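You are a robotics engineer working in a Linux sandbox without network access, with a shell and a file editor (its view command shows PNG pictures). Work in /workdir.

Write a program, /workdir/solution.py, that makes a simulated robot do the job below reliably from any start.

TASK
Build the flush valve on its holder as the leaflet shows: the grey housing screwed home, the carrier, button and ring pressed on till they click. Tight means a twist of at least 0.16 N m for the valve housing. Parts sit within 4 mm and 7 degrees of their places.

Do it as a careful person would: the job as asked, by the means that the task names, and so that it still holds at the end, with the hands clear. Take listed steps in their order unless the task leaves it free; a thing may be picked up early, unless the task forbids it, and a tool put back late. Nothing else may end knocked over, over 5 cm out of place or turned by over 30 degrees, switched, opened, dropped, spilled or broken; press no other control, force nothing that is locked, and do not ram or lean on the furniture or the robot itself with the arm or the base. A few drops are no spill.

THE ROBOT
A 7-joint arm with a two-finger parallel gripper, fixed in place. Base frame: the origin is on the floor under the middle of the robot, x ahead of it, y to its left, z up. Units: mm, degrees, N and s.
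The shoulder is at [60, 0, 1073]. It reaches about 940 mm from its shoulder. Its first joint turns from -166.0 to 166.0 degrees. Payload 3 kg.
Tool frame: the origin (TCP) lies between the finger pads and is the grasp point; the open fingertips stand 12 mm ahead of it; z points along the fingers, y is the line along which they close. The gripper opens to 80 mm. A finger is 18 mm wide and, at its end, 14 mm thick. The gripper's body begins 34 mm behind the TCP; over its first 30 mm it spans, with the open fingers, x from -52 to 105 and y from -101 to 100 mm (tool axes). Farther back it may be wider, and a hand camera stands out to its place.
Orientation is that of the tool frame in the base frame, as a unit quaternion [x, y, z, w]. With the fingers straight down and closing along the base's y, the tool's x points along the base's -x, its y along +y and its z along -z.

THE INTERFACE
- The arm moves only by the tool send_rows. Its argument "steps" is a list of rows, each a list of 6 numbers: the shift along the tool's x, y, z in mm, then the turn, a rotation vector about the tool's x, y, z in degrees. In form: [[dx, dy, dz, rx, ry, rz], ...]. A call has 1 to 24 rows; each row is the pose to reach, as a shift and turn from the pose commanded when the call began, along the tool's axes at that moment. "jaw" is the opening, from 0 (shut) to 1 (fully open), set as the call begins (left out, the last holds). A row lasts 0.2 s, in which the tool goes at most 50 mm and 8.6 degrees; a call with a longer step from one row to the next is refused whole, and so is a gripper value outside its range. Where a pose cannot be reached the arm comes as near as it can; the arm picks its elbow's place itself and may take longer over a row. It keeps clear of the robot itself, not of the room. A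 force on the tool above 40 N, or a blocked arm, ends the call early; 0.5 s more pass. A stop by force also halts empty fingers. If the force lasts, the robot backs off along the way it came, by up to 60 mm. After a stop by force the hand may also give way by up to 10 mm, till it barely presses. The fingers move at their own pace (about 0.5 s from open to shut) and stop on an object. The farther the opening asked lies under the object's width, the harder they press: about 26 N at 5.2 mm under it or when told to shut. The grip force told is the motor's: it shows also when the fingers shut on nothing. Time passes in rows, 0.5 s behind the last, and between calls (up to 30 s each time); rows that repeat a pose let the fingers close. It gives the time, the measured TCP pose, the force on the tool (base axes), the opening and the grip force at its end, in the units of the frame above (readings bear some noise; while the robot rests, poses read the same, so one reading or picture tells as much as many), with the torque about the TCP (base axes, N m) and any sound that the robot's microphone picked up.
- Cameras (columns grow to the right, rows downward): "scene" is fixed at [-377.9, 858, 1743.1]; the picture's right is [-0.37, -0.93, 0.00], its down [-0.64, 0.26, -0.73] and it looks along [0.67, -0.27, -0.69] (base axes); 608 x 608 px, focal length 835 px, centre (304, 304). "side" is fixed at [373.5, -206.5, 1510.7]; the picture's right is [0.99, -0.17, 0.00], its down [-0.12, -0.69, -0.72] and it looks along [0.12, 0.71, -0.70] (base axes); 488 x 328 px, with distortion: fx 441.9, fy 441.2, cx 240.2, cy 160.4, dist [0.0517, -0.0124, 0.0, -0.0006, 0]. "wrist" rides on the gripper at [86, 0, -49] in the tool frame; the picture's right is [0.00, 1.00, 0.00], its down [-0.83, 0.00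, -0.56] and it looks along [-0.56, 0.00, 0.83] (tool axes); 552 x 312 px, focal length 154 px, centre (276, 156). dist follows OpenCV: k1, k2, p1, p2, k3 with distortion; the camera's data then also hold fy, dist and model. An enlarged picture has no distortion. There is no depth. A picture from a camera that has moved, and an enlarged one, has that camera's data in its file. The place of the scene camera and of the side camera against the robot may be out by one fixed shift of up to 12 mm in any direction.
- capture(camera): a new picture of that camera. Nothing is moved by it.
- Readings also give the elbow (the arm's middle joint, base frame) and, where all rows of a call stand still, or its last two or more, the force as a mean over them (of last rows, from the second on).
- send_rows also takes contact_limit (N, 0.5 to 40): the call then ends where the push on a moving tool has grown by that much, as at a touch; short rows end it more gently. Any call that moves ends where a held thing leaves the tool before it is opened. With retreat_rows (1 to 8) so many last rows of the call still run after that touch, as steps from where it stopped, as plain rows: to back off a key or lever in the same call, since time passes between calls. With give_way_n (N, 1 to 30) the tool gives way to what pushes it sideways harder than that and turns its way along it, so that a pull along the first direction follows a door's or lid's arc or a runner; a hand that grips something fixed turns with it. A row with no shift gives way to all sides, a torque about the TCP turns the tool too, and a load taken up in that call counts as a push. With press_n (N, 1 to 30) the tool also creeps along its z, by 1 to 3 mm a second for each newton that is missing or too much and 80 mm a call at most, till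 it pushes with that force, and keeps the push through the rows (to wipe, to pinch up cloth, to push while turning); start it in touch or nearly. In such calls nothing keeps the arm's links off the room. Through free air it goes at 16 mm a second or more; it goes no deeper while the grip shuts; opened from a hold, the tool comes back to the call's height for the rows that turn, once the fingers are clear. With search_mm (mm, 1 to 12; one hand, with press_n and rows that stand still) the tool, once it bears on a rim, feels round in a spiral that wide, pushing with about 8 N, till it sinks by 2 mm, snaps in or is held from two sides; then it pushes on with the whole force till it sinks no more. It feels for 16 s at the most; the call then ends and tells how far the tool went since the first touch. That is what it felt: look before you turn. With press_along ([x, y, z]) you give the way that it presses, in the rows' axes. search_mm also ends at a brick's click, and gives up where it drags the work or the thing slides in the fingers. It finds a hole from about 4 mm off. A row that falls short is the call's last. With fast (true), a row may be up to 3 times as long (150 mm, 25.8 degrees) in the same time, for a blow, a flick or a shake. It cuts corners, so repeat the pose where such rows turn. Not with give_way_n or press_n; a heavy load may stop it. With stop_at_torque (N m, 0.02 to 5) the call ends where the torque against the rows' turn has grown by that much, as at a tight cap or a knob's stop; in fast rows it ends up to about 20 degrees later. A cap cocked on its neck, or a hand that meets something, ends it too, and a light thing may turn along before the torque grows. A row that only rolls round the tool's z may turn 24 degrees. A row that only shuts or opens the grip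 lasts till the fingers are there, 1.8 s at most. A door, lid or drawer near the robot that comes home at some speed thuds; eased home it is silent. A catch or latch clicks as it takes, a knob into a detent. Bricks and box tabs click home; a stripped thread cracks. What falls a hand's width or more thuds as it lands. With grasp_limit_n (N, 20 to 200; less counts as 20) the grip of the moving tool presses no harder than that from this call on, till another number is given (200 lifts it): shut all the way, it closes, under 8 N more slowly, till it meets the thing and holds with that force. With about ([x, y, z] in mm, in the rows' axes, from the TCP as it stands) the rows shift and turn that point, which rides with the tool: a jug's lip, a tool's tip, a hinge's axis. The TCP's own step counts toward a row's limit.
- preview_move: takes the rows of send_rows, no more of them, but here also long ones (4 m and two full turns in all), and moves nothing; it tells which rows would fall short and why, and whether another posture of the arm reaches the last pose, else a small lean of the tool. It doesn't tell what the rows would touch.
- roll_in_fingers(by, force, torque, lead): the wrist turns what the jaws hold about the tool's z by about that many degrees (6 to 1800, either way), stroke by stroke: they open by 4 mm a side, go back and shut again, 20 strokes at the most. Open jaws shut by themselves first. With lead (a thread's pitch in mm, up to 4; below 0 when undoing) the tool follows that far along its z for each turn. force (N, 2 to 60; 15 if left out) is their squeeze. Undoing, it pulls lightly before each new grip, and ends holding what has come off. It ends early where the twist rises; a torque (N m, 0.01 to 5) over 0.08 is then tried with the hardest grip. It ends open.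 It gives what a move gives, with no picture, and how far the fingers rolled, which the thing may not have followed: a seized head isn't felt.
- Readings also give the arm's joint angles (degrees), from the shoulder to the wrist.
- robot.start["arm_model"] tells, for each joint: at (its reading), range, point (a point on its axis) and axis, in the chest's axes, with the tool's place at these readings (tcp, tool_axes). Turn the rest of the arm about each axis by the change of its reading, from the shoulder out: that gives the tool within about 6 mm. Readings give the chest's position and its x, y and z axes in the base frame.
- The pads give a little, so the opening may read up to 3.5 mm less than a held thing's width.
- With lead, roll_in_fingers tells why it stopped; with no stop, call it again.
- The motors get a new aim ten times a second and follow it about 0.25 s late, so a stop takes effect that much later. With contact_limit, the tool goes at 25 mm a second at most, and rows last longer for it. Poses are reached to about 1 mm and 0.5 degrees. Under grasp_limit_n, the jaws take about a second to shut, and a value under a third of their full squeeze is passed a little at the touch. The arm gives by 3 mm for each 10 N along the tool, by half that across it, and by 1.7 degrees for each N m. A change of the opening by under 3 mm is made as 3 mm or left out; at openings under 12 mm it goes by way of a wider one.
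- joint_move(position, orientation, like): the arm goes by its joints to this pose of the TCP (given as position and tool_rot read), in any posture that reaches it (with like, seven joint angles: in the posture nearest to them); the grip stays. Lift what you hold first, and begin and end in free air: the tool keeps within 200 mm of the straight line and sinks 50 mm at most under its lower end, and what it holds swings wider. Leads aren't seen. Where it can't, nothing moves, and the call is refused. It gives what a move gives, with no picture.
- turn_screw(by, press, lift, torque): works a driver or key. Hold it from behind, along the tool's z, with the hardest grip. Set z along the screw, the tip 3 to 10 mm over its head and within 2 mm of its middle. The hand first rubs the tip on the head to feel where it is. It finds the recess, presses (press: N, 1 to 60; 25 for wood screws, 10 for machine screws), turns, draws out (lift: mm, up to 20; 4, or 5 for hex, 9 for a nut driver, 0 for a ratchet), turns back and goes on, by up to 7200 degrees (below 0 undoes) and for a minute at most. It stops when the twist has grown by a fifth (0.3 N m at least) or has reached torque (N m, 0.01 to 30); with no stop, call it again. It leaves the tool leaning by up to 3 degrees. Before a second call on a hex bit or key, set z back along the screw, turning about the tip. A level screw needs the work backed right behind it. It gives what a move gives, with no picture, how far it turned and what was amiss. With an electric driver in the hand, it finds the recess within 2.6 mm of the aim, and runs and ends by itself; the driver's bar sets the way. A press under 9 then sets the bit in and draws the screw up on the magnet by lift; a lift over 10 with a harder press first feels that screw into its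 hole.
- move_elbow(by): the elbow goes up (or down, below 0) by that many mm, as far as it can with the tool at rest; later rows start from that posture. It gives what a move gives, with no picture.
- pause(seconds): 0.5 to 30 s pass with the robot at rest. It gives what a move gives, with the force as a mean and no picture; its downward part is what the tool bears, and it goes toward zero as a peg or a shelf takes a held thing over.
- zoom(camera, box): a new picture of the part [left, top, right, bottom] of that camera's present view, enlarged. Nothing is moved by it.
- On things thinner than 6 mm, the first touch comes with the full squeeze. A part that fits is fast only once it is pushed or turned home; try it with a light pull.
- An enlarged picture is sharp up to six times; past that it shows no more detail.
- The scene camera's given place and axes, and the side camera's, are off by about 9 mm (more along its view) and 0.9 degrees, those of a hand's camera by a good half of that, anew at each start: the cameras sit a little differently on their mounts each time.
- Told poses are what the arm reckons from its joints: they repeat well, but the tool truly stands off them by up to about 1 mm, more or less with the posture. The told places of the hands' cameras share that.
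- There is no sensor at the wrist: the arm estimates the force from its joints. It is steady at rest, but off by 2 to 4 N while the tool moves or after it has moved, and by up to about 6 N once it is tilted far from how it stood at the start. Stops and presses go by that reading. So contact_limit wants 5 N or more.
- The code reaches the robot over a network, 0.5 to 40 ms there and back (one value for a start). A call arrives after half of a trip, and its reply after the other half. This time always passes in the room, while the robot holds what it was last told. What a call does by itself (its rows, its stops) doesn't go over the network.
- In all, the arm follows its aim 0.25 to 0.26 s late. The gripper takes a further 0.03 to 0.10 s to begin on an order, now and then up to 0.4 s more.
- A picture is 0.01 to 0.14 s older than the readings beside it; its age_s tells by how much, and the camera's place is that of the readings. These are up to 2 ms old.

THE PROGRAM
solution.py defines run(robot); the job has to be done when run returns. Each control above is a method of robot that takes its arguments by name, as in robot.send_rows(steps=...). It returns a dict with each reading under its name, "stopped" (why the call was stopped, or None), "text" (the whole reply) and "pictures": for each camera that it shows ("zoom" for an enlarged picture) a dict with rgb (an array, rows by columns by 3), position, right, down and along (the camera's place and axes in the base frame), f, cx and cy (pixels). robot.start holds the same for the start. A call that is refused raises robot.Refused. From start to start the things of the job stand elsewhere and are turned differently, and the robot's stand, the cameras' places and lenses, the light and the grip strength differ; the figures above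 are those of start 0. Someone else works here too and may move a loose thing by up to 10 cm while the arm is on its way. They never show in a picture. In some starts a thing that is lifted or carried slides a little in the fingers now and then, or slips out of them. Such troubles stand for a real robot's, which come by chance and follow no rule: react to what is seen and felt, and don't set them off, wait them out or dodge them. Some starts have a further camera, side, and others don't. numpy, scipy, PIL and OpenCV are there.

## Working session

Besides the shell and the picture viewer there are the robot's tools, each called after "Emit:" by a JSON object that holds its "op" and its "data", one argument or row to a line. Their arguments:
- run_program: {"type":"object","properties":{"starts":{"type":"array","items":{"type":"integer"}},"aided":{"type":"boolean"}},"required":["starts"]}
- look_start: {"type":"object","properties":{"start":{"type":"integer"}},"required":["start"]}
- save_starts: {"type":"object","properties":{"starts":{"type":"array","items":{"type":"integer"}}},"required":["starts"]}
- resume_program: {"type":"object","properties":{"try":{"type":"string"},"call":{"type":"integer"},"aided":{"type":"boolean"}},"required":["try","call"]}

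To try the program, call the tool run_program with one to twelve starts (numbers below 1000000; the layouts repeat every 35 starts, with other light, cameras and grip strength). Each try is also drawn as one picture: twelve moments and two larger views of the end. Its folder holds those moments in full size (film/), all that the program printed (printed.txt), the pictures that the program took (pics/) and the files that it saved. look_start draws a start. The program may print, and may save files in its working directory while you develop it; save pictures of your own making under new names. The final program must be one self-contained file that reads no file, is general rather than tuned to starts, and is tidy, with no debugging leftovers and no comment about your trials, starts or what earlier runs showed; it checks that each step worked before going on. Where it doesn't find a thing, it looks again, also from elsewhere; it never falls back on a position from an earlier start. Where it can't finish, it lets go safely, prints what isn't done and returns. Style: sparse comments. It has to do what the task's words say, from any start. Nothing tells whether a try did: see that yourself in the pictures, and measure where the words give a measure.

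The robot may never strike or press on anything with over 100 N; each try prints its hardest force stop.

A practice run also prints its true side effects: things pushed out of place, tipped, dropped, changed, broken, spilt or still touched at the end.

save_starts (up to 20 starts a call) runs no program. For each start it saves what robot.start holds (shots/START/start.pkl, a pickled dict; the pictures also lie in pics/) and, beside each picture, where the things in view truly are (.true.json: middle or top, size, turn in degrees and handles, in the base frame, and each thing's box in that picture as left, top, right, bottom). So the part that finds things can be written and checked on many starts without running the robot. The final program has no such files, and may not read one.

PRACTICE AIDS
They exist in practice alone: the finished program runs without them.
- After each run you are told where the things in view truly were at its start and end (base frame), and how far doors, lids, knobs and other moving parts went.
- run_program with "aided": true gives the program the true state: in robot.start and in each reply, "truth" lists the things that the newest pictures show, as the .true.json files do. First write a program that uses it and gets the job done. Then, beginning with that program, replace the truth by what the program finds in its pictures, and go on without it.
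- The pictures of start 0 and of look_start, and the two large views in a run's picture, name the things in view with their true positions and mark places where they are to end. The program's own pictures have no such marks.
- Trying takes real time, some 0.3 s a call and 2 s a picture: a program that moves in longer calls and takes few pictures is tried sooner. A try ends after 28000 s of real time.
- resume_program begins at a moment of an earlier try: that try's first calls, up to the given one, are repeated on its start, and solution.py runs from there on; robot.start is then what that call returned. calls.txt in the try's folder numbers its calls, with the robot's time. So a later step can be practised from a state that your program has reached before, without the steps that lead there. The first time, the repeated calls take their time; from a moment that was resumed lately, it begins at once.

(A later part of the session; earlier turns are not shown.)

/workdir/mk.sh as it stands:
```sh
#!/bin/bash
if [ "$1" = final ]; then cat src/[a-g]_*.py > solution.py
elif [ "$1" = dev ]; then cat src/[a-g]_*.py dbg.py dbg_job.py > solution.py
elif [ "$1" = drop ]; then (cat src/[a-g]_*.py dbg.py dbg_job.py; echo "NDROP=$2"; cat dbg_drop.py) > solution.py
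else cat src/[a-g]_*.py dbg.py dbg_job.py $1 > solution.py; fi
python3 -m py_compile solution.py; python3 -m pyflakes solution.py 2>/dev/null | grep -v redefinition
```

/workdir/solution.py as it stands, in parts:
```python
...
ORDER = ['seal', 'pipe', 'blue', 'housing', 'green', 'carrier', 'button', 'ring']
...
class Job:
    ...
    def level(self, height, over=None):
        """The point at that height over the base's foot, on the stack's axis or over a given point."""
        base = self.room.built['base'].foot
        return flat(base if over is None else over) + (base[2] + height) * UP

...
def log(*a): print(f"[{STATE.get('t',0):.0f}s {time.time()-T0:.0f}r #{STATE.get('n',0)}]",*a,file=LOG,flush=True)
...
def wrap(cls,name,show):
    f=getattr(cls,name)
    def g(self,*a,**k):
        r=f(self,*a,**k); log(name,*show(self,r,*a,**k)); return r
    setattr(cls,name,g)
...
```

```bash
cd /workdir; cat src/g_job.py
```

```text
# ---------------------------------------------------------------- the job

class Step(NamedTuple):
    tip: float      # the fingertips' height over the part's foot, in the grip
    width: float    # the part's width there
    onto: str       # the built part that it is aimed at
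    entry: float    # its foot's height over the base's foot where it meets the stack
    home: float     # and where it ends
    bite: float     # how far it has to be on before it may be let go
    push: float     # N, in the grip
    face: float     # the height of the face that fingertips can press on
    spread: float   # their opening for that


STEPS = {'seal': Step(1.5, 46, 'base', 70, 24, 5, 27, 8, 15),
         'pipe': Step(120, 26, 'seal', 70, 32, 15, 20, 150, 0),
         'blue': Step(30, 47, 'pipe', 182, 36, 20, 12, 40, 31),
         'housing': Step(64, 58, 'pipe', 182, 12, 99, 22, 100, 36),
         'green': Step(15, 42, 'pipe', 182, 112, 15, 12, 26, 31),
         'carrier': Step(25.3, 10, 'pipe', 182, 166, 6, 27, 23, 18),
         'button': Step(3, 23, 'carrier', 199.6, 189, 4, 14, 17.4, 0),
         'ring': Step(3, 50, 'carrier', 206.4, 189, 5, 27, 13, 29)}
FLOATS = ('blue', 'green')
CLICKING = ('carrier', 'button', 'ring')
FINGERTIP = 12.0
GIVE = 0.3          # mm per N along the tool
PLUMB_REACH = 750   # from the first joint's axis, with the fingers straight down
RAKE_STROKE = 100


def opening_for(body):
    return min(80, (STEPS[body.name].width if body.axis[2] > 0.75 else 2 * body.shape.radius) + 24)


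def lean_left(body, axes):
    """How far a low part would still lean if it were taken so and set down again."""
    x, _, z = body.axis @ axes
    tilt = (np.degrees(np.arctan2(x, -z)) + 110) % 360 - 110
    return max(tilt - 42, -20 - tilt, 0)


def standing_grips(body, outward):
    """Grips round a part whose axis is about plumb: (cost, TCP, axes, whether it can go on the stack so)."""
    step, upright = STEPS[body.name], body.axis[2] > 0
    if body.name == 'housing':
        for yaw in range(0, 360, 15):
            yield 0, body.at(76 if upright else 24), hand(yaw, 90 if upright else 60), upright
        return
    standing = body if upright else body.flipped
    tip = step.tip if upright else body.shape.height - 7
    for yaw, tilt in product(outward + np.arange(0, 360, 15), (0, 12, -12, -18, 24, -24, 33, -33, 40, 50, 60)):
        axes = swing(UP, standing.axis) @ hand(yaw, tilt)
        pad = vec(-np.clip(tilt / 5, -9, 9), 0, FINGERTIP)
        tcp = standing.at(tip + (9 - abs(pad[0])) * np.sin(np.radians(abs(tilt)))) - axes @ pad
        yield abs(tilt) / 4 * upright, tcp, axes, upright and tilt == 0
        if tilt == 40:
            yield 20, tcp - step.width / 10 * heading(yaw), axes, False


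def lying_grips(body):
    """Grips round a part that lies on its side."""
    palm, tall = [part[4:] for part in hand_boxes(80)], body.name in LYING
    shares = {0.76: 0, 0.66: 2, 0.87: 3, 0.09: 6, 0.5: 9, 0.3: 9} if tall else {0.61 if body.name == 'carrier' else 0.5: 0}
    tilts = range(-45, 46, 15) if tall else range(-36, 64, 6)
    for way, tilt, roll, share, back in product((1, -1), tilts, range(-14, 15, 7), shares, (0, 5) if tall else (0, 4, 8)):
        axes = turn(body.axis * roll) @ hand(bearing(way * body.axis), tilt)
        tcp = body.at(share * body.shape.height) - back * axes[:, 2]
        if box_gap((body.skin - tcp) @ axes, palm) > 3:
            direct = body.name == 'housing' and way == 1 and share > 0.6 and angle(body.axis, axes[:, 0]) < 9
            yield shares[share] + (abs(tilt) / 4 + 5 * (way < 0)) * tall + abs(roll) / 3 + back / 2, tcp, axes, direct


def grasps(body, outward, table):
    """Options (cost, [hover, grip], the part with the end up that is to be up, whether it can go on the stack so)."""
    options, standing = [], abs(body.axis[2]) > 0.75
    for part in (body, body.flipped) if body.name in EITHER_WAY_UP else (body,):
        if body.name in EITHER_WAY_UP and part.axis[2] < -0.75:
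            continue
        for cost, tcp, axes, direct in standing_grips(part, outward) if standing else lying_grips(part):
            lowest = tcp[2] + FINGERTIP * axes[2, 2] - np.abs(axes[2, :2]) @ (9, opening_for(part) / 2 + 14)
            if lowest > table + 0.6:
                cost += 25 * (not direct) + lean_left(part, axes) * (body.name not in LYING)
                hover = tcp - (45 if standing and body.name != 'housing' else 65) * axes[:, 2]
                options.append((cost, [(hover, axes), (tcp, axes)], part, direct))
    return options


def along_with(pose, old, new):
    """The pose that stands to the new body as this one does to the old."""
    rot = swing(old.axis, new.axis)
    return new.middle + rot @ (pose[0] - old.middle), rot @ pose[1]


def carrying(load, foot, yaw, axis=UP):
    """The hand's pose, heading about yaw, that gives the load that foot and axis."""
    axes = swing(hand(yaw) @ load.axis, axis) @ hand(yaw)
    return foot - axes @ load.foot, axes


def resting(load, spot, yaw, lean, drop):
    """The hand's pose that has the load over the spot, leaning so far toward yaw, drop above the table."""
    body = Body(load.name, spot, leaning(yaw, lean))
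    foot = spot - flat(body.middle - spot) + (spot[2] + drop - body.skin[:, 2].min()) * UP
    return carrying(load, foot, yaw, body.axis)


def releases(load):
    """Ways (cost, lean, drop) to let go of the load over the table, best first: the hand cannot lie flat on it."""
    middles, halves = (part[4:] for part in hand_boxes(80))
    ways, lying = [], LYING.get(load.name)
    for lean in (0, lying, -lying)[load.name == 'housing':] if lying else range(-120, 121, 5):
        tcp, axes = resting(load, np.zeros(3), 0, lean, 0)
        lowest = min((middles @ axes[2] - halves @ np.abs(axes[2])).min() - 5.2,
                     *[-back * axes[2, 2] - radius - 12 for back, radius in WRIST])
        drop = max(-tcp[2] - lowest, 0)
        if axes[2, 2] < 0.1 and angle(hand(0) @ load.axis, leaning(0, lean)) < 100 and not (lying and drop):
            ways.append((abs(lean) / 10 + max(abs(lean) - 25, 0) / 2 + drop / 3, lean, drop))
    return sorted(ways)


class Job:
    def __init__(self, robot):
        self.arm = Arm(robot)
        self.room, self.lookout = self.arm.room, Lookout(self.arm)
        self.done, self.cleared = [], []
        self.stood = {name: [np.zeros(3)] for name in ORDER}
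        self.clicks = 0

    def build(self):
        self.lookout.explore()
        for name in ORDER[2:]:
            with suppress(DeadEnd):     # it gets another chance in its turn
                self.persist(self.bring_out, name)
        for name in ORDER:
            self.persist(self.add, name)
            self.done.append(name)

    def persist(self, action, name):
        """Does something with a part; after a mishap gets clear, finds what is missing and tries again."""
        for attempt in range(9):
            try:
                if attempt:
                    self.back_off()
                load = self.arm.load
                if load is not None and (load.name != name or action != self.add or attempt % 2 == 0):
                    self.set_down()
                if self.arm.load is None and self.lookout.missing():
                    self.seek(name)
                return action(name)
            except (Mishap, self.arm.robot.Refused) as mishap:
                print(f'{LABELS[name]}: {mishap}')
        raise DeadEnd(f'the {LABELS[name]} could not be fitted')

    def add(self, name):
        if name not in self.room.built:
            if self.arm.load is None:
                self.fetch(name)
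            self.put_on(name)
        if name == 'housing':
            self.screw()
        else:
            self.seat(name)

    def level(self, height, over=None):
        """The point at that height over the base's foot, on the stack's axis or over a given point."""
        base = self.room.built['base'].foot
        return flat(base if over is None else over) + (base[2] + height) * UP

    def stack_top(self):
        return max(body.top[2] for body in self.room.built.values())

    def is_on(self, body):
        """Whether the part is so far down on the stack that lifting it might pull others off."""
        step = STEPS[body.name]
        off = body.foot - self.level(step.entry - step.bite)
        return body.axis[2] > 0.97 and off[2] < 0 and np.linalg.norm(off[:2]) < 6

    # -------- taking a part

    def seek(self, name):
        """Finds what is missing: on the stack if it was lost there, else on the table."""
        room, lookout, where = self.room, self.lookout, self.arm.tcp
        due = name == ORDER[len(self.done)] and name in lookout.missing()
        if due and np.linalg.norm(flat(where - self.level(0))) < 60 and self.inspect(name) is None:
            if lookout.locate(name, flat(self.level(0)) + self.stack_top() * UP) and self.is_on(room.loose[name]):
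                room.built[name] = room.loose.pop(name)
        for point in (where, self.level(0)):
            lookout.search_table(point)
            if name not in lookout.missing() or due and self.inspect(name) is not None:
                return
        raise DeadEnd(f'the {LABELS[name]} is nowhere to be seen')

    def grasps(self, name):
        if name not in self.room.loose:
            raise Mishap(f'the {LABELS[name]} is missing')
        body = self.room.loose[name]
        return grasps(body, self.lookout.toward(body.middle), self.room.table)

    def opening(self, name):
        body = self.room.loose[name]
        return opening_for(body.flipped if name in EITHER_WAY_UP and body.axis[2] < 0 else body)

    def best_grasp(self, name, cloud):
        return self.room.choose(self.grasps(name), hand_boxes(self.opening(name)), cloud, self.arm.q)

    def bring_out(self, name):
        """While the holder is bare, moves the part if the stack would later be in the way of taking it."""
        earlier = ORDER[:ORDER.index(name)]
        stack = np.vstack([Body(other, self.level(STEPS[other].home)).skin for other in earlier])
        swollen = [stack + 12 * way for way in (UP, *map(heading, (0, 90, 180, 270)))]
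        later = self.best_grasp(name, np.vstack([self.room.cloud(*ORDER), *swollen]))
        if later is None or not later[0][3] and self.best_grasp(name, self.room.cloud(name)):
            self.clear_way(name)
            self.grasp(name)
            self.set_down()

    def clear_way(self, name):
        """Moves the loose parts that leave no way to take this one, or draws it within reach."""
        room = self.room
        while self.best_grasp(name, room.cloud(name)) is None:
            free = self.best_grasp(name, room.cloud(*room.loose))
            if len(self.cleared) > 12 or free is None and (name == 'pipe' or 'pipe' not in room.loose):
                raise Mishap('it is out of reach')
            if free is None:
                self.cleared.append(name)
                self.rake(name)
                continue
            tcp, axes = map(np.array, zip(*free[0][1]))
            q, boxes = room.chain.solve(tcp, axes, free[1])[0], hand_boxes(self.opening(name))
            other = min(set(room.loose) - {name}, key=lambda n: room.gaps(q, boxes, room.loose[n].skin).min())
            self.cleared.append(other)
            self.grasp(other)
            self.set_down()

    def rake(self, name):
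        """Draws a far part nearer with the pipe's flange, along a free lane."""
        arm, room, body = self.arm, self.room, self.room.loose[name]
        self.fetch('pipe')
        spot, tall = flat(body.middle) + room.table * UP, body.skin[:, 2].max() - room.table
        things, gap, options = cKDTree(room.cloud(name)[:, :2]), 4 + 0.3 * tall, []
        for aside, tilt in product(range(-40, 41, 10), (45, 55)):
            yaw = self.lookout.toward(spot) + aside
            out, pipe = heading(yaw), Body('pipe', spot, leaning(yaw, -tilt))
            lane = spot + np.arange(-RAKE_STROKE, 21, 10)[:, None] * out
            space = things.query(lane[:, :2])[0].min() - body.shape.radius
            hook = pipe.at(4) - pipe.shape.radius * leaning(yaw, 90 - tilt) - pipe.middle
            behind = spot + (((body.skin - spot) @ out).max() + gap - hook @ out) * out
            if space > 3 and inset(self.lookout.outline, lane[:1])[0] > 60:
                poses = [resting(arm.load, behind - back * out, yaw, -tilt, 0.6 * tall - 4 + rise)
                         for back, rise in ((0, tall + 30), (0, 0), (RAKE_STROKE, 0))]
                options.append((abs(aside) / 4 - min(space, 40), poses, yaw))
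        _, (hover, hooked, drawn), yaw = arm.go(options, without=[name])
        arm.settle(*hover)
        arm.move(*hooked, step=3, contact_limit=12)
        room.loose[name] = body.shifted((gap - RAKE_STROKE) * heading(yaw))
        arm.move(*drawn, step=4, contact_limit=12)
        arm.move(arm.tcp + 50 * leaning(yaw, 45), step=6)
        self.set_down()

    def fetch(self, name):
        """Takes the part, setting it down in a better place first if it cannot be taken the right way."""
        for _ in range(5):
            self.clear_way(name)
            if self.grasp(name):
                return
            self.set_down()
        raise Mishap('no good grip was found')

    def sight(self, body, reach):
        """The loose part as a close look shows it."""
        self.arm.rest()
        view, others = self.arm.close_up(body, reach), self.room.bodies(body.name)
        seen, share = slide([view], search(view, body, reach, others)[0], others)
        if share < 0.5:
            del self.room.loose[body.name]
            raise Mishap('it is not where it was')
        self.room.loose[body.name] = seen
        return seen

    def grasp(self, name):
        """Takes the part off the table; tells whether it can go on the stack in that grip."""
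        arm = self.arm
        _, (hover, grip), body, direct = arm.go(self.grasps(name), self.opening(name), without=[name])
        self.lookout.check_around()
        seen = self.sight(body, 12)
        arm.move(*along_with(hover, body, seen))
        arm.move(*along_with(grip, body, seen), step=4, contact_limit=12)
        seen = self.sight(seen, 4)
        arm.settle(*along_with(grip, body, seen))
        opening = arm.width
        arm.shut(seen)
        del self.room.loose[name]
        if not -6 < arm.width - STEPS[name].width < 3 and direct or not 3 < arm.width < opening - 5:
            arm.jaws(opening)
            raise Mishap('the fingers did not close on it rightly')
        arm.move(arm.tcp + 40 * UP, step=8)
        self.check_load()
        return direct

    def check_load(self):
        """Measures how the part sits in the fingers.

        Its distance shows poorly in one picture, so within that doubt it is taken to have slid downward."""
        arm = self.arm
        arm.rest()
        view, held, y = arm.close_up(arm.held, 10), arm.held, arm.axes[:, 1]
        pivot = np.clip((arm.tcp - held.foot) @ held.axis, 3, (STEPS[held.name].tip + held.shape.height) / 2)
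< truncated lines 310-313 >
...ope, doubt = ray[2] * side[2] / (side[2] ** 2 + 0.03), 45 / held.shape.extent
        leans = np.arange(0, 24, 60 / held.shape.extent)
        for stray, needed in ((1.4, 0.8), (9.1, 0.6)):
            guesses = [(search(view, held.turned(turn(y * lean) @ held.axis, pivot), (9.8, stray),
                               plane=(side + slope * ray, ray)), lean) for lean in np.r_[leans, -leans[1:]]]
            seen = max(guesses, key=lambda guess: guess[0][1] - 0.004 * abs(guess[1]))[0][0]
            seen, share = fit([view], seen, shift=(3, 1, 3), lean=2, axes=arm.axes, pivot=pivot)
            if share > needed:
                shift = seen.at(pivot) - held.at(pivot)
                seen = seen.shifted(ray * np.clip(slope * (shift @ side) - shift @ ray, -doubt, doubt))
                arm.load = seen.seen_from(view.tcp, view.axes)
                return
        raise Mishap('it cannot be made out in the fingers')

    def free_spots(self):
        """Places on the table within plumb reach, clear of things, of the ways to them and of the stack's far side.

        The way to the next part counts most; places where the load has stood already count for less."""
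        room, base = self.room, self.level(0)
        way = np.arange(0, 260, 20)[:, None]
        lanes = [base + way * heading(self.lookout.toward(base))]
        middles = [room.loose[name].middle for name in ORDER if name in room.loose]
        lanes += [middle - way * heading(self.lookout.toward(middle)) for middle in middles]
        spots = self.lookout.places(15, 60)
        space, lane, ahead, fresh = (cKDTree(np.vstack(points)[:, :2]).query(spots[:, :2])[0]
                                     for points in (room.cloud(), lanes, lanes[:2], self.stood[self.arm.load.name]))
        radius = np.linalg.norm((spots - room.chain.shoulder)[:, :2], axis=1)
        merit = (np.minimum(space, 120) + np.minimum(lane, 110) / 2 + np.minimum(ahead, 190) / 2 + np.minimum(fresh, 90)
                 + np.minimum(inset(self.lookout.outline, spots), 170) / 2 - np.abs(radius - 580) / 5)
        usable = (space > 55) & (radius < PLUMB_REACH)
        return spots[usable][peaks(merit[usable], spots[usable], 60, 6)]

    def set_down(self):
        """Puts the load on a free place: the housing lying, the others as nearly upright as the grip allows."""
        arm, load = self.arm, self.arm.load
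        options = [(cost + 2 * rank, [resting(load, spot, yaw, lean, drop + h) for h in (70, 0.2)], (spot, yaw, lean, drop))
                   for (rank, spot), yaw, (cost, lean, drop)
                   in product(enumerate(self.free_spots()), range(0, 360, 20), releases(load)[:9:2])]
        spot, yaw, lean, drop = arm.go(options)[2]
        self.stood[load.name].append(spot)
        try:
            self.check_load()
        except Mishap:
            if arm.load is None:
                raise
        low = resting(arm.load, spot, yaw, lean, drop + 8)
        if arm.follow(line(arm.tcp, arm.axes, *low, 4), contact_limit=12):
            self.room.fixed.append(Body('housing', spot).skin)
            raise Mishap('something is in the way on the table')
        arm.settle(*low)
        self.lower(arm.tcp[2] - (8 if drop else 18), 5, step=1.0)
        body = arm.held
        arm.jaws(min(arm.width + 26, 80))
        arm.move(arm.tcp + (50 * UP if drop else -50 * arm.axes[:, 2]), step=10)
        if drop < 2 and abs(lean) in (0, LYING.get(load.name)):
            body = body.turned(leaning(yaw, lean), body.shape.height / 2)
            self.room.loose[load.name] = body.shifted((spot[2] - body.skin[:, 2].min()) * UP)
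        self.lookout.search_table(spot)

    # -------- putting it on

    def lower(self, lowest, limit, step=1.5, quick_to=None):
        """Creeps down to a height, or till the push reaches the limit or there is a click; then takes the push off.

        Gives the height reached."""
        arm = self.arm
        arm.rest()
        free, clicks = arm.force[2], arm.clicks
        if quick_to is not None and quick_to < arm.tcp[2]:
            arm.follow(line(arm.tcp, arm.axes, flat(arm.tcp) + quick_to * UP, arm.axes, 2), contact_limit=9)
        for _ in range(int(max(arm.tcp[2] - lowest, 0) / step) + 45):
            seating = arm.force[2] - free > 8 and arm.tcp[2] < lowest + 12
            if arm.tcp[2] < lowest + step / 2 or arm.nudge(-(0.6 if seating else step) * UP):
                break
            if arm.force[2] - free > limit or arm.clicks > clicks:
                break
        reached, push = arm.tcp[2], arm.force[2] - free
        if push > 4:
            arm.nudge(UP * push * GIVE * (0.5 + 0.5 * abs(arm.axes[2, 2])))
        return reached

    def aim(self, name):
        """Where the top of a built part is, as seen from here."""
        arm, body = self.arm, self.room.built[name]
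        others = self.room.bodies(name) + [arm.held] * (arm.load is not None)
        view = arm.close_up(body, 6, low=max(body.shape.height - 30, 0) * (name == 'pipe'))
        seen, share = slide([view], search(view, body, 4, others)[0], others)
        if share < 0.5:
            raise Mishap(f'the {LABELS[name]} cannot be made out on the holder')
        return seen.top

    def put_on(self, name):
        arm, step = self.arm, STEPS[name]
        over = self.room.built[step.onto].top
        end = step.home
        if name in FLOATS:
            end = max(end, step.entry - 31 - (arm.tcp - arm.held.foot) @ arm.held.axis)
        options = [(0, [carrying(arm.load, self.level(h, over), yaw) for h in (step.entry + 40, end)], yaw)
                   for yaw in range(0, 360, 15)]
        yaw = arm.go(options, without=self.room.built)[2]
        self.check_load()
        arm.settle(*carrying(arm.load, self.level(step.entry + 40, over), yaw))
        over = (over + self.level(0)) / 2 if name == 'housing' else self.aim(step.onto)
        arm.settle(*carrying(arm.load, self.level(step.entry + 4, over), yaw))
        if name == 'housing':
            pipe_under_lid = carrying(arm.load, self.level(step.entry - 90, over), yaw)
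            arm.move(*pipe_under_lid, step=2, contact_limit=9)
            arm.settle(*pipe_under_lid)
        above = arm.tcp[2] - arm.held.foot[2]
        if name in FLOATS:
            end = max(step.home, step.entry - 31 - above)
        floor = self.level(end)[2] + above
        self.clicks = arm.clicks
        spare = 24 if name == 'housing' else 0 if end > step.home else -6
        reached = self.lower(floor + spare, step.push, quick_to=floor + 7 if name in ('pipe', *FLOATS) else None)
        if reached - floor > step.entry - end - step.bite:
            raise Mishap('it does not go on')
        if name == 'housing':
            self.lower(floor - 6, 4)    # only lightly onto its thread
        self.room.built[name] = Body(name, self.level(step.home, over))
        arm.release(min(step.width + 24, 80))
        self.withdraw()

    def withdraw(self):
        """Takes the open hand, or the held part, off the stack."""
        arm = self.arm
        if arm.load is None and arm.axes[2, 2] > -0.7:
            away = arm.tcp - 70 * arm.axes[:, 2], arm.axes
            if all(arm.follow(line(arm.tcp, arm.axes, *away, 4), contact_limit=15) for _ in range(8)):
                raise Mishap('a finger is caught on the stack')
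        else:
            lowest = arm.tcp[2] - FINGERTIP if arm.load is None else arm.held.foot[2]
            arm.move(arm.tcp + max(self.stack_top() + 33 - lowest, 0) * UP, step=8)

    def back_off(self):
        """Gets the hand clear of what it was working on."""
        arm = self.arm
        arm.rest()
        if arm.load is None and arm.width < 60 and arm.squeeze > 5:
            arm.jaws(min(arm.width + 20, 80))
        if self.room.built and np.linalg.norm(flat(arm.tcp - self.level(0))) < 40:
            self.withdraw()
        elif arm.tcp[2] < self.room.table + 200:
            arm.move(arm.tcp + 40 * (UP if arm.load else -arm.axes[:, 2]), step=8)

    # -------- seating it

    def inspect(self, name):
        """Looks for the part on the stack, from two sides if need be; gives how far it is over its place, or None."""
        arm, room, step = self.arm, self.room, STEPS[name]
        over = room.built[step.onto].top if step.home > 100 else self.level(0)
        home = Body(name, self.level(step.home, over))
        tcp = flat(over) + (max(self.stack_top(), home.top[2]) + 45) * UP
        for aside in (0, 60):
            if aside or np.linalg.norm(arm.tcp - tcp) > 12 or arm.axes[2, 2] > -0.98:
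                yaws = [yaw for yaw in range(0, 360, 15) if angle(heading(yaw), arm.axes[:, 0]) >= aside]
                arm.go([(0, [(tcp, hand(yaw))]) for yaw in yaws], 80)
            arm.rest()
            for rise, lean in ((0, 0), (step.entry - step.home, 0), (step.entry - step.home, 12)):
                seen = self.make_out(home, rise, lean)
                if seen is not None:
                    room.built[name] = Body(name, self.level(step.home, over if lean else seen.top))
                    return seen.foot[2] - home.foot[2]
        room.built.pop(name, None)
        return None

    def make_out(self, home, rise, lean):
        """The part as a close look shows it, up to rise over its place and leaning so far; or None."""
        view, others = self.arm.close_up(home, 6, high=home.shape.height + rise + 6), self.room.bodies(home.name)
        guesses = [search(view, home.shifted(h * UP).turned(leaning(yaw, lean), 4), 2.5, others)
                   for h in np.arange(0, rise + 1, 3) for yaw in range(0, 360, 45 if lean else 360)]
        seen = max(guesses, key=lambda pair: pair[1])[0]
        seen, share = fit([view], seen, others, shift=(1, 1, 3), lean=1 + lean / 2)
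        sharp = home.name in CHROME and share > 0.88    # glare can wash out the paint
        return seen if sharp or share ** 2 * np.sqrt(painted([view], seen, others, self.lookout.colour)) > 0.38 else None

    def seat(self, name):
        """Sees that the part is down in its place, pressing it there if it is a push fit or has stuck."""
        arm, step = self.arm, STEPS[name]
        for attempt in range(3):
            high = self.inspect(name)
            if high is None:
                raise Mishap('it is not on the holder')
            if abs(high) < 3 and name != 'seal' and (name not in CLICKING or arm.clicks > self.clicks):
                return
            high = self.press(name, high, 29 + 2 * attempt)
            if -3 < high < 2.5 and (name not in CLICKING or arm.clicks > self.clicks or attempt == 2):
                return
        raise Mishap('it does not go home')

    def press(self, name, high, force):
        """Presses the part down with the fingertips; gives how far over its place it then is."""
        arm, step = self.arm, STEPS[name]
        home = self.room.built[name].at(step.face) + FINGERTIP * UP
        lowest = max(home[2] - 4, self.stack_top() - 31)
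        if abs(arm.width - step.spread) > 1:
            arm.jaws(step.spread)
        arm.settle(flat(home) + arm.tcp[2] * UP, hand(bearing(arm.axes[:, 0])))
        reached = self.lower(lowest, force, quick_to=max(home[2] + high + 5, lowest))
        self.withdraw()
        return reached - home[2]

    def screw(self):
        """Turns the housing home, stroke by stroke, from the side."""
        arm, room = self.arm, self.room
        centre = self.level(STEPS['housing'].home + 78)

        def pose(yaw, back=3.0, sink=0.0):
            return centre - back * heading(yaw) - sink * UP, hand(yaw, 90)

        def stroke(to, pace, back, sink, **options):
            now = to + (bearing(arm.axes[:, 2]) - to + 180) % 360 - 180
            shares = np.linspace(0, 1, int(abs(to - now) / pace) + 2)[1:]
            arm.follow([pose(now + (to - now) * k, back, sink * k) for k in shares], **options)
            return abs((bearing(arm.axes[:, 2]) - now + 180) % 360 - 180)

        options = [((70 - span) / 4, [pose(yaw, 70)] + [pose(yaw - k * span / 2) for k in range(3)], (yaw, yaw - span))
                   for yaw in range(0, 360, 10) for span in (70, 50, 30)]
        first, last = arm.go(options, 80, without=room.built)[2]
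        arm.move(*pose(first), step=8, contact_limit=12)
        heights, firm = [self.housing_height()], 0
        for _ in range(int(1500 / (first - last))):
            arm.settle(*pose(first))
            arm.jaws(0, grasp_limit_n=22)
            arm.rest()
            if abs(arm.width - STEPS['housing'].width) > 5:
                del room.built['housing']
                break
            turned = stroke(last, 4, 3, 1, stop_at_torque=0.6)
            firm = firm + 1 if arm.stopped and (turned < 30 or not firm) else 0
            arm.release(80)
            stroke(first, 5, 9, 0)
            heights.append(self.housing_height())
            strokes = int(250 / (first - last)) + 1
            still = len(heights) > strokes and heights[-strokes - 1] < heights[-1] + 0.4
            if heights[-1] < 2.2 and (firm >= 2 or still):
                self.withdraw()
                return
            if firm >= 4:
                break
        arm.release(80)
        raise Mishap('it does not screw home')

    def housing_height(self):
        """How far the housing stands over its place, seen from the side; endless if it is not seen near it."""
        home, others = Body('housing', self.level(STEPS['housing'].home)), self.room.bodies('housing')
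        self.arm.rest()
        view = self.arm.close_up(home, 6, low=50, high=116)
        seen = max((search(view, home.shifted(h * UP), 1.5, others) for h in range(0, 14)), key=lambda pair: pair[1])[0]
        seen, share = fit([view], seen, others, shift=(0.3, 0.3, 3))
        return seen.foot[2] - home.foot[2] if share > 0.5 else np.inf

    def leave(self):
        """Puts down what is held, if need be right where it is, and takes the hand well clear."""
        arm = self.arm
        for attempt in range(4):
            try:
                if attempt > 1 and arm.load is not None:
                    arm.follow(line(arm.tcp, arm.axes, flat(arm.tcp) + self.room.table * UP, arm.axes, 4), contact_limit=6)
                    arm.release(min(arm.width + 24, 80))
                self.back_off()
                if arm.load is not None:
                    self.set_down()
                tcp = self.lookout.out_at(self.lookout.toward(arm.tcp), 430) + 380 * UP
                arm.go([(0, [(tcp, hand(yaw))]) for yaw in range(0, 360, 30)], 80)
                return
            except (Mishap, arm.robot.Refused) as mishap:
                print(f'while leaving: {mishap}')


def run(robot):
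    job = Job(robot)
    try:
        job.build()
    except Exception as trouble:
        print(f'{trouble}. Not done: ' + ', '.join(LABELS[name] for name in ORDER if name not in job.done))
    else:
        print('The flush valve is built.')
    job.leave()
```

```bash
cd /workdir; cat src/f_look.py; cat dbg_drop.py; cat dbg_job.py; cat dbg.py
```

```text
# ---------------------------------------------------------------- knowing the table

# Views of the base: the camera's heading against facing the robot, the hand's tilt, the base's place in the tool frame.
HIGH_VIEWS = [(0, 0, (0, 0, 160)), (-85, 0, (60, 0, 160)), (85, 0, (-10, 0, 160)), (160, 0, (50, 30, 160))]
CLOSE_VIEWS = [(160, 35, (20, 0, 90)), (85, 0, (20, 0, 75)), (60, 40, (0, 0, 90)), (0, 0, (0, 0, 75)), (-75, 40, (0, 0, 90))]
# Views of a loose part: the hand's tilt, and the part's place along the tool's x.
NEAR_VIEWS = [(0, 10), (0, -50), (25, 0), (50, 0)]
# Further overviews: degrees aside, distance from the shoulder, the camera's heading against facing the robot.
VANTAGES = [(-28, 560, 25), (28, 560, -25), (-55, 500, 25), (55, 500, -25), (0, 380, 0), (-20, 700, 60), (20, 700, -60)]
PLAINEST_FIRST = ['blue', 'green', 'seal', 'housing', 'pipe', 'carrier', 'ring', 'button']
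ORDER = ['seal', 'pipe', 'blue', 'housing', 'green', 'carrier', 'button', 'ring']


def up_to(yaw, reach=180, step=15):
    """Headings round yaw, each with a small cost for straying from it."""
    return [(abs(d) / 10, yaw + d) for d in np.arange(-reach, reach + 1, step)]


class Lookout:
    """Finds the holder, the leaflet and the parts, and learns how the camera sits on the hand."""

    def __init__(self, arm):
        self.arm, self.room = arm, arm.room
        self.sights = []
        self.colour = self.outline = self.board = None

    def toward(self, point):
        return bearing(point - self.arm.chain.shoulder)

    def out_at(self, toward, radius):
        return flat(self.arm.chain.shoulder) + radius * heading(toward) + self.room.table * UP

    def overview(self, toward, radius=470, turned=0):
        tcp = self.out_at(toward, radius) + 370 * UP
        self.arm.go([(cost, [(tcp, hand(yaw))]) for cost, yaw in up_to(toward + 180 + turned, 30)], 80)
        return self.arm.panorama()

    def places(self, step, margin):
        points = grid(self.arm.chain.shoulder, 1000, step, self.room.table).reshape(-1, 3)
        points = points[np.linalg.norm(points - self.arm.chain.shoulder, axis=1) < 1020]
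        points = points[inset(self.outline, points) > margin]
        if self.board is not None:
            points = points[cKDTree(self.board[:, :2]).query(points[:, :2], distance_upper_bound=12)[0] > 12]
        return points

    def explore(self):
        scene = self.arm.robot.start['pictures']['scene']
        eye, along = vec(*scene['position']), vec(*scene['along'])
        aim = self.toward(eye + along * (self.room.table - eye[2]) / along[2])
        for aside in (0, 25, -25, 60, -60):
            views = [self.overview(aim + aside)]
            base = self.find_holder(views[0], aim + aside)
            if base is not None and self.calibrate(base, HIGH_VIEWS):
                break
        else:
            raise DeadEnd('the holder was not found')
        toward = self.toward(self.room.built['base'].foot)
        views += [self.overview(toward + aside) for aside in (-24, 24)]
        self.map_furniture(Survey(views, self.room.table, self.colour), toward)
        self.find_parts(views)
        self.search_table(self.room.built['base'].foot)
        self.calibrate(self.room.built['base'], CLOSE_VIEWS)

    def missing(self):
        return [name for name in ORDER if name not in self.room.loose and name not in self.room.built]

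    def search_table(self, point):
        """Looks from one place after another, round the point, till no part is missing."""
        room, tried = self.room, []
        radius = np.clip(np.linalg.norm(flat(point - self.arm.chain.shoulder)) - 70, 400, 640)
        try:
            for aside, radius, turned in [(0, radius, 0), *VANTAGES]:
                if not self.missing():
                    break
                room.unexplored = TALLEST
                try:
                    survey = self.survey([self.overview(self.toward(point) + aside, radius, turned)])
                except NoWay:
                    continue
                for name in sorted(self.missing(), key=PLAINEST_FIRST.index):
                    room.unexplored = max(2 * SHAPES[other].extent for other in self.missing())
                    clues = (clue for clue in survey.clues(name, self.free_places(name), self.outline, point)
                             if all(other != name or np.linalg.norm(clue - old) > 14 for other, old in tried))
                    for clue in islice(clues, 4):
                        tried.append((name, clue))
                        if self.locate(name, clue):
                            survey.cover(room.loose[name].skin)
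                            break
        finally:
            room.unexplored = 0.0

    def locate(self, name, point):
        """Looks closely at a point from three sides; puts the part into the room if it lies there."""
        arm, room, extent = self.arm, self.room, SHAPES[name].extent
        views, yaws, reach = [], [], 13 + extent / 3
        for _ in range(3):
            options = []
            for yaw, lift, (tilt, ahead) in product(range(0, 360, 20), range(0, 241, 40), NEAR_VIEWS):
                apart = min([angle(heading(yaw), heading(other)) for other in yaws] + [90])
                tcp = point + lift * UP - hand(yaw, tilt) @ vec(ahead, 0, 60 + extent)
                if apart > 35:
                    hidden = any(body.hides(point[None], tcp + hand(yaw, tilt) @ EYE)[0] for body in room.built.values())
                    cost = (90 - apart) / 3 + lift / 8 + (tilt - ahead) / 10 + 30 * hidden
                    options.append((cost, [(tcp, hand(yaw, tilt))], yaw))
            with suppress(NoWay):
                yaws.append(arm.go(options)[2])
                arm.rest()
                views.append(arm.close_up(Body(name, point), extent + reach - SHAPES[name].radius, -extent, extent))
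        if len(views) < 2:
            return False
        score, body = any_pose(views, name, point, room.bodies(), room.table, self.colour)
        if score > 0.58:
            room.loose[name] = body
        return score > 0.58

    def forget_moved(self, survey, names):
        """Takes out of the room those parts whose places the views show bare."""
        for body in [body for body in self.room.loose.values() if body.name in names]:
            paint, others = body.placed(body.shape.paint), self.room.bodies(body.name)
            signs = [survey.amount(sign_of(body.name), paint, [k]) > 0.2 or search(view, body, 4, others)[1] > 0.45
                     for k, view in enumerate(survey.views)
                     if view.shows(paint, others).mean() > 0.9 and np.linalg.norm(body.middle - view.eye) < 600]
            if signs and not any(signs):
                del self.room.loose[body.name]

    def check_around(self):
        """Makes sure that the tall parts in view stand where they stood."""
        tall = [name for name in ('pipe', 'housing', 'blue') if name in self.room.loose]
        if tall:
            self.forget_moved(Survey([self.arm.view(self.arm.capture())], self.room.table, self.colour), tall)
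        for name in tall:
            if name not in self.room.loose:
                raise Mishap(f'the {LABELS[name]} is not where it was')

    def find_holder(self, view, toward):
        centre = self.out_at(toward, 620)
        self.colour = np.median(lookup(view.log, view.project(grid(centre, 150, 8, centre[2]).reshape(-1, 3))), 0)
        survey = Survey([view], self.room.table, self.colour)
        self.map_furniture(survey, toward)
        found = survey.find('base', self.places(5, 50) + BLOCK[2] * UP)
        return found[0][1] if found and found[0][0] > 0.5 else None

    def map_furniture(self, survey, toward):
        """The table's outline, the leaflet and, once the base is known, the block under it."""
        centre = self.out_at(toward, 620)
        self.outline = survey.table_outline(centre)
        edge, yaw, score = survey.leaflet(self.out_at(toward, 750), toward)
        self.room.fixed, self.board = [], None
        if score > 0.6:
            height = np.hypot(*LEAFLET[1:])
            along, up = rectangle(LEAFLET[0] + 10, height + 6, 12)
            self.board = leaflet_points(edge, yaw, along, up + height / 2)
            self.room.fixed.append(self.board)
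            survey.cover(self.board)
        if 'base' in self.room.built:
            base = self.room.built['base']
            yaw = survey.block_yaw(base)
            for length, width, depth in ((*BLOCK[:2], 0), (*BLOCK[:2], 10), (BLOCK[0] + 44, 24, 12)):
                x, y = rectangle(length, width, 10)
                self.room.fixed.append(base.foot + np.outer(x, heading(yaw)) + np.outer(y, heading(yaw + 90)) - depth * UP)

    def calibrate(self, base, poses):
        """Looks at the base from several sides; solves for its place and the camera's mount together."""
        first = not self.sights
        for turned, tilt, at in poses:
            options = [(cost + abs(tilt - t) / 2, [(base.at(24) + lift * UP - hand(yaw, t) @ vec(*at), hand(yaw, t))])
                       for cost, yaw in up_to(self.toward(base.foot) + 180 + turned, 60)
                       for t in {tilt, tilt / 2} for lift in (0, 30, 60)]
            with suppress(NoWay):
                self.arm.go([(cost + option[0][0][2] / 8, option) for cost, option in options], 80)
                self.arm.rest()
                view = self.arm.close_up(base, 28 if first else 6)
                seen, merit = search(view, base, 30 if first else 5, self.room.loose.values(), step=1.2)
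                if merit > 0.4:
                    self.sights.append((view, slide([view], seen, self.room.loose.values())[0]))
        if len(self.sights) < 3:
            self.sights = []
            return False
        views = [view for view, _ in self.sights]
        if first:
            base = self.agree(base)
        x, share = adjust([(view, 0, self.room.loose.values()) for view in views], lambda x: [base.shifted(x)],
                          [20, 20, 20 if len(views) > 4 else 2], [8, 8, 8, 1, 1, 1])
        self.room.built['base'] = base.shifted(x)
        self.room.table = self.room.built['base'].foot[2] - BLOCK[2]
        for name, body in self.room.loose.items():
            self.room.loose[name] = body.shifted(x[2] * UP)
        return share > 0.6

    def agree(self, base):
        """A first mount and base that put the base where each view alone found it."""
        marks = hoops([(36, 8), (2, 70)], 40)
        spread = vec(30, 30, 2, 8, 8, 8, 1, 1, 1)

        def misses(x):
            return np.concatenate([x / spread] + [
                (view.project(base.shifted(x[:3]).placed(marks), x[3:]) - view.project(seen.placed(marks))).ravel()
                * 200 / view.f for view, seen in self.sights])

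        x = least_squares(misses, np.zeros(9), loss='soft_l1').x
        self.arm.mount[:] = x[3:]
        return base.shifted(x[:3])

    def survey(self, views):
        """A survey of the views, with the known things that are still there left out of it."""
        survey = Survey(views, self.room.table, self.colour)
        self.forget_moved(survey, ORDER)
        for points in [body.skin for body in self.room.bodies()] + [self.board] * (self.board is not None):
            survey.cover(points)
        return survey

    def free_places(self, name):
        places = self.places(2.5 if name in CHROME else 5, 5)
        for other in self.room.bodies():
            places = places[np.linalg.norm((places - other.middle)[:, :2], axis=1) > other.shape.radius + 8]
        return places

    def find_parts(self, views):
        """Puts into the room the parts that the views show as they were laid out: upright, the housing lying."""
        survey = self.survey(views)
        for name in PLAINEST_FIRST:
            axes = [heading(h) for h in range(0, 360, 15)] if name == 'housing' else [UP]
            score, body = (survey.find(name, self.free_places(name), axes) + [(0, None)])[0]
            if score > (0.33 if name == 'button' else 0.48):
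                if name == 'housing':
                    body = right_way_round(min(views, key=lambda v: np.linalg.norm(v.eye - body.middle)), body)
                self.room.loose[name] = body
                survey.cover(body.skin)

import zlib
_follow=Arm.follow; DROP={}
def follow(self,poses,**o):
    if 'rng' not in DROP:
        rng=DROP['rng']=np.random.default_rng(zlib.crc32(self.robot.start['pictures']['wrist']['rgb'].tobytes()))
        DROP['todo']={str(n):rng.uniform(70,330) for n in rng.choice(ORDER,NDROP,replace=False)}; log('drops planned',DROP['todo'])
    if self.load is not None and self.load.name in DROP['todo'] and not o:
        n=self.load.name; p=self.tcp
        for i,(q,_) in enumerate(poses):
            DROP['todo'][n]-=np.linalg.norm(q-p); p=q
            if DROP['todo'][n]<0:
                del DROP['todo'][n]
                if i: _follow(self,poses[:i])
                log('INDUCED DROP',n,self.tcp); builtins.print('induced drop',n)
                rows=[[*self.axes.T@(q-self.tcp),*Rotation.from_matrix(self.axes.T@r).as_rotvec(degrees=True)] for q,r in poses[i:i+2]]
                self.robot.send_rows(steps=[[float(x) for x in r] for r in rows],jaw=min(1.0,(self.width+12)/80))
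                self.send([[0]*6]*4,jaw=0.0)
                raise Mishap('induced drop did not show')
    return _follow(self,poses,**o)
Arm.follow=follow


NAMES={'valve seal':'seal','overflow pipe':'pipe','large float':'blue','small float':'green','valve housing':'housing','button carrier':'carrier','half flush button':'button','full flush ring':'ring'}
import builtins
def print(*a,**k):
    if 'file' in k: return builtins.print(*a,**k)
    log('PRINT',*a); builtins.print(*a)
def wrap(cls,name,show):
    f=getattr(cls,name)
    def g(self,*a,**k):
        r=f(self,*a,**k); log(name,*show(self,r,*a,**k)); return r
    setattr(cls,name,g)
_fit=fit
def fit(*a,**k):
    r=_fit(*a,**k); STATE['share']=round(r[1],2); return r
_slide=slide
def slide(*a,**k):
    r=_slide(*a,**k); STATE['share']=round(r[1],2); return r
wrap(Lookout,'explore',lambda s,r:('mount',s.arm.mount,'base',s.room.built['base'].foot,{n:b.middle[:2].round().tolist() for n,b in s.room.loose.items()}))
wrap(Lookout,'search_table',lambda s,r,*a:(s.missing(),{n:(b.middle.round().tolist(),b.axis.round(1).tolist()) for n,b in s.room.loose.items() if abs(b.axis[2])<.999 or b.axis[2]<0}))
wrap(Lookout,'locate',lambda s,r,n,p:(n,p,r,STATE.get('pose')))
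_ap=any_pose
def any_pose(*a):
    r=_ap(*a); STATE['pose']=(len(a[0]),round(float(r[0]),2),r[1].middle,r[1].axis); return r
_shut=Arm.shut
def shut(self,*a,**k):
    f=self.force; _shut(self,*a,**k)
    if np.abs(np.r_[f,self.force]).max()>8: log('shut force',f,self.force)
Arm.shut=shut
wrap(Job,'sight',lambda s,r,b,reach:(b.name,r.middle,'moved',r.middle-b.middle,STATE['share']))
wrap(Job,'grasp',lambda s,r,n:(n,'direct',r,'w',s.arm.width,'ff',s.arm.squeeze,'tilt %.0f'%angle(s.arm.axes[:,2],-UP),s.arm.q))
wrap(Job,'check_load',lambda s,r:(s.arm.load.name,s.arm.load.foot,s.arm.load.axis*57.3,STATE['share'],'w',s.arm.width))
wrap(Job,'aim',lambda s,r,n:(n,r-s.level(0),STATE['share']))
wrap(Job,'inspect',lambda s,r,n,*a:(n,r,STATE['share'],s.room.built[n].foot-s.level(0) if r is not None else ''))
wrap(Job,'press',lambda s,r,*a:(a,round(r,2),s.arm.clicks))
wrap(Job,'housing_height',lambda s,r:(round(r,2),STATE['share']))
wrap(Job,'set_down',lambda s,r:(s.arm.tcp,))
_lower=Job.lower; _nudge=Arm.nudge; TRACE=[]
def nudge(self,shift):
    r=_nudge(self,shift); TRACE.append('%.1f:%.0f'%(self.held.foot[2] if self.load else self.tcp[2]-12,self.force[2])); return r
Arm.nudge=nudge
def lower(self,*a,**k):
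    TRACE.clear(); p=self.arm.tcp
    try: return _lower(self,*a,**k)
    finally: log('lower',' '.join(TRACE),'drift',(self.arm.tcp-p)[:2],'F',self.arm.force)
Job.lower=lower
_run=run
def run(robot):
    try: _run(Spy(robot))
    except Exception: log(traceback.format_exc()); builtins.print(traceback.format_exc()[-600:])
    dump()
_build=Job.build
def build(self):
    try: _build(self)
    except Exception: log(traceback.format_exc()); raise
Job.build=build
wrap(Job,'rake',lambda s,r,n:(n,s.room.loose[n].middle if n in s.room.loose else None))


import pickle, time, traceback, sys
np.set_printoptions(precision=2,suppress=True,linewidth=200)
SAVE=[]; LOG=open('log.txt','w'); T0=time.time(); STATE={}
def log(*a): print(f"[{STATE.get('t',0):.0f}s {time.time()-T0:.0f}r #{STATE.get('n',0)}]",*a,file=LOG,flush=True)
def keep(tag,v,**kw):
    SAVE.append(dict(tag=tag,rgb=v.rgb,f=v.f,cx=v.centre[0]+.5,cy=v.centre[1]+.5,tcp=v.tcp,axes=v.axes,width=v.width,mount=v.mount.copy(),**kw)); return v
def dump(): pickle.dump(SAVE,open('views.pkl','wb'))
class Spy:
    def __init__(s,r): s.r=r; s.start=r.start; s.Refused=r.Refused
    def __getattr__(s,k):
        f=getattr(s.r,k)
        def g(**kw):
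            try: r=f(**kw)
            except Exception as e: log('REFUSED',k,str(e)[:200]); raise
            STATE['n']=STATE.get('n',0)+1; STATE['t']=r.get('t',STATE.get('t',0))
            if 'truth' in r: STATE['truth']=r['truth']
            if 'position' in r and k not in('zoom','capture'):
                STATE['r']=r
                ex={a:b for a,b in r.items() if a.startswith('out of reach') or a=='heard'}
                if r.get('stopped') or ex: log('   !',k,r['position'],r['joint angles'],(r.get('stopped') or '')[:130],str(ex)[:200])
            return r
        return g
_cu=Arm.close_up
def close_up(self,body,margin,low=0.0,high=None): return keep(body.name+':'+sys._getframe(1).f_code.co_name,_cu(self,body,margin,low,high),foot=body.foot,axis=body.axis,q=self.q,n=STATE.get('n'))
Arm.close_up=close_up
_pa=Arm.panorama
def panorama(self): return keep('pano',_pa(self))
Arm.panorama=panorama
```

```bash
cd /workdir; cat > hook_blind.py <<'EOF'

import zlib
_mo=Job.make_out; BL={}
def make_out(self,home,rise,lean):
    if 'rng' not in BL:
        rng=BL['rng']=np.random.default_rng(zlib.crc32(self.arm.robot.start['pictures']['wrist']['rgb'].tobytes()))
        BL['left']={n:int(rng.choice([0,3,3,12])) for n in ORDER}; BL['left']['button']=12; BL['left']['housing']=0; log('blind',BL['left'])
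    if BL['left'][home.name]>0:
        BL['left'][home.name]-=1; STATE['share']=-1; return None
    return _mo(self,home,rise,lean)
Job.make_out=make_out
wrap(Job,'is_on',lambda s,r,b:(b.name,r,b.foot-s.level(0),b.axis))
EOF
./mk.sh hook_blind.py; tail -3 solution.py
```

```text
    return _mo(self,home,rise,lean)
Job.make_out=make_out
wrap(Job,'is_on',lambda s,r,b:(b.name,r,b.foot-s.level(0),b.axis))
```

Emit:
{"op": "run_program", "data": {
  "starts": [426,403,411],
  "aided": true
}}

```text
start 426: the program ran to its end; ended at 1774 s after 1342 calls; force stops 0; side effects: none; picture: runs/071_start426/film.png
truly, at the start (base frame, mm): valve seal middle [280.0, 683.0, 744.0], turned 110.0 degrees; overflow pipe middle [334.0, 791.0, 815.0], turned -18.0 degrees; large float middle [244.0, 441.0, 760.0], turned 113.0 degrees; small float middle [635.0, 419.0, 753.0], turned -42.0 degrees; valve housing middle [511.0, 401.0, 769.0], turned 35.0 degrees; button carrier middle [201.0, 784.0, 757.0], turned -109.0 degrees; half flush button middle [539.0, 517.0, 749.0], turned 10.0 degrees; full flush ring middle [471.0, 308.0, 746.0], turned 166.0 degrees
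truly, at the end (base frame, mm): valve seal middle [403.0, 474.0, 786.0], turned 119.0 degrees; overflow pipe middle [403.0, 474.0, 865.0], turned 63.0 degrees; large float middle [404.0, 474.0, 814.0], turned 109.0 degrees; small float middle [403.0, 474.0, 883.0], turned 28.0 degrees; valve housing middle [403.0, 474.0, 820.0], turned 92.0 degrees; button carrier middle [403.0, 474.0, 941.0], turned -158.0 degrees; half flush button middle [403.0, 474.0, 956.0], turned -2.0 degrees; full flush ring middle [403.0, 474.0, 954.0], turned 160.0 degrees
seal: it is not on the holder
overflow pipe: it is not on the holder
small float: it is not on the holder
button: it is not on the holder
The flush valve is built.

start 403: the program ran to its end; ended at 1364 s after 1127 calls; force stops 0; side effects: none; picture: runs/071_start403/film.png
truly, at the start (base frame, mm): valve seal middle [795.0, 470.0, 744.0], turned -125.0 degrees; overflow pipe middle [581.0, 450.0, 815.0], turned -153.0 degrees; large float middle [543.0, 317.0, 760.0], turned -60.0 degrees; small float middle [562.0, 172.0, 753.0], turned -131.0 degrees; valve housing middle [736.0, 27.0, 769.0], turned -25.0 degrees; button carrier middle [690.0, 390.0, 757.0], turned -148.0 degrees; half flush button middle [558.0, 34.0, 749.0], turned 51.0 degrees; full flush ring middle [723.0, -139.0, 746.0], turned -50.0 degrees
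truly, at the end (base frame, mm): valve seal middle [671.0, 150.0, 786.0], turned -147.0 degrees; overflow pipe middle [670.0, 150.0, 865.0], turned -146.0 degrees; large float middle [671.0, 150.0, 814.0], turned -25.0 degrees; small float middle [670.0, 150.0, 883.0], turned -167.0 degrees; valve housing middle [670.0, 150.0, 820.0], turned 170.0 degrees; button carrier middle [670.0, 150.0, 941.0], turned 166.0 degrees; half flush button middle [670.0, 150.0, 956.0], turned 61.0 degrees; full flush ring middle [670.0, 150.0, 954.0], turned -41.0 degrees
seal: it is not where it was
large float: it is not on the holder
carrier: it is not on the holder
button: it is not on the holder
The flush valve is built.

start 411: the program ran to its end; ended at 1405 s after 1115 calls; force stops 2, the hardest at 47 N; side effects: none; picture: runs/071_start411/film.png
truly, at the start (base frame, mm): valve seal middle [287.0, 429.0, 744.0], turned 109.0 degrees; overflow pipe middle [416.0, 622.0, 815.0], turned 67.0 degrees; large float middle [72.0, 719.0, 760.0], turned 67.0 degrees; small float middle [534.0, 272.0, 753.0], turned 33.0 degrees; valve housing middle [533.0, 523.0, 769.0], turned -131.0 degrees; button carrier middle [205.0, 777.0, 757.0], turned -87.0 degrees; half flush button middle [466.0, 379.0, 749.0], turned -27.0 degrees; full flush ring middle [653.0, 350.0, 746.0], turned 32.0 degrees
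truly, at the end (base frame, mm): valve seal middle [368.0, 510.0, 786.0], turned 106.0 degrees; overflow pipe middle [368.0, 509.0, 865.0], turned 132.0 degrees; large float middle [367.0, 509.0, 814.0], turned 80.0 degrees; small float middle [369.0, 510.0, 883.0], turned 100.0 degrees; valve housing middle [368.0, 509.0, 820.0], turned 19.0 degrees; button carrier middle [368.0, 509.0, 941.0], turned -46.0 degrees; half flush button middle [368.0, 509.0, 956.0], turned 32.0 degrees; full flush ring middle [368.0, 509.0, 954.0], turned 37.0 degrees
overflow pipe: it is not on the holder
overflow pipe: a move was cut short: stopped in row 4: the force on the tool passed its limit at 47 N (the readings are from after the stop); the commanded pose is now the measured one
overflow pipe: a move was cut short: stopped in row 3: the force on the tool passed its limit at 40 N (the readings are from after the stop); the commanded pose is now the measured one
large float: the large float slipped out of the fingers
housing: the housing slipped out of the fingers
button: it is not on the holder
The flush valve is built.
```

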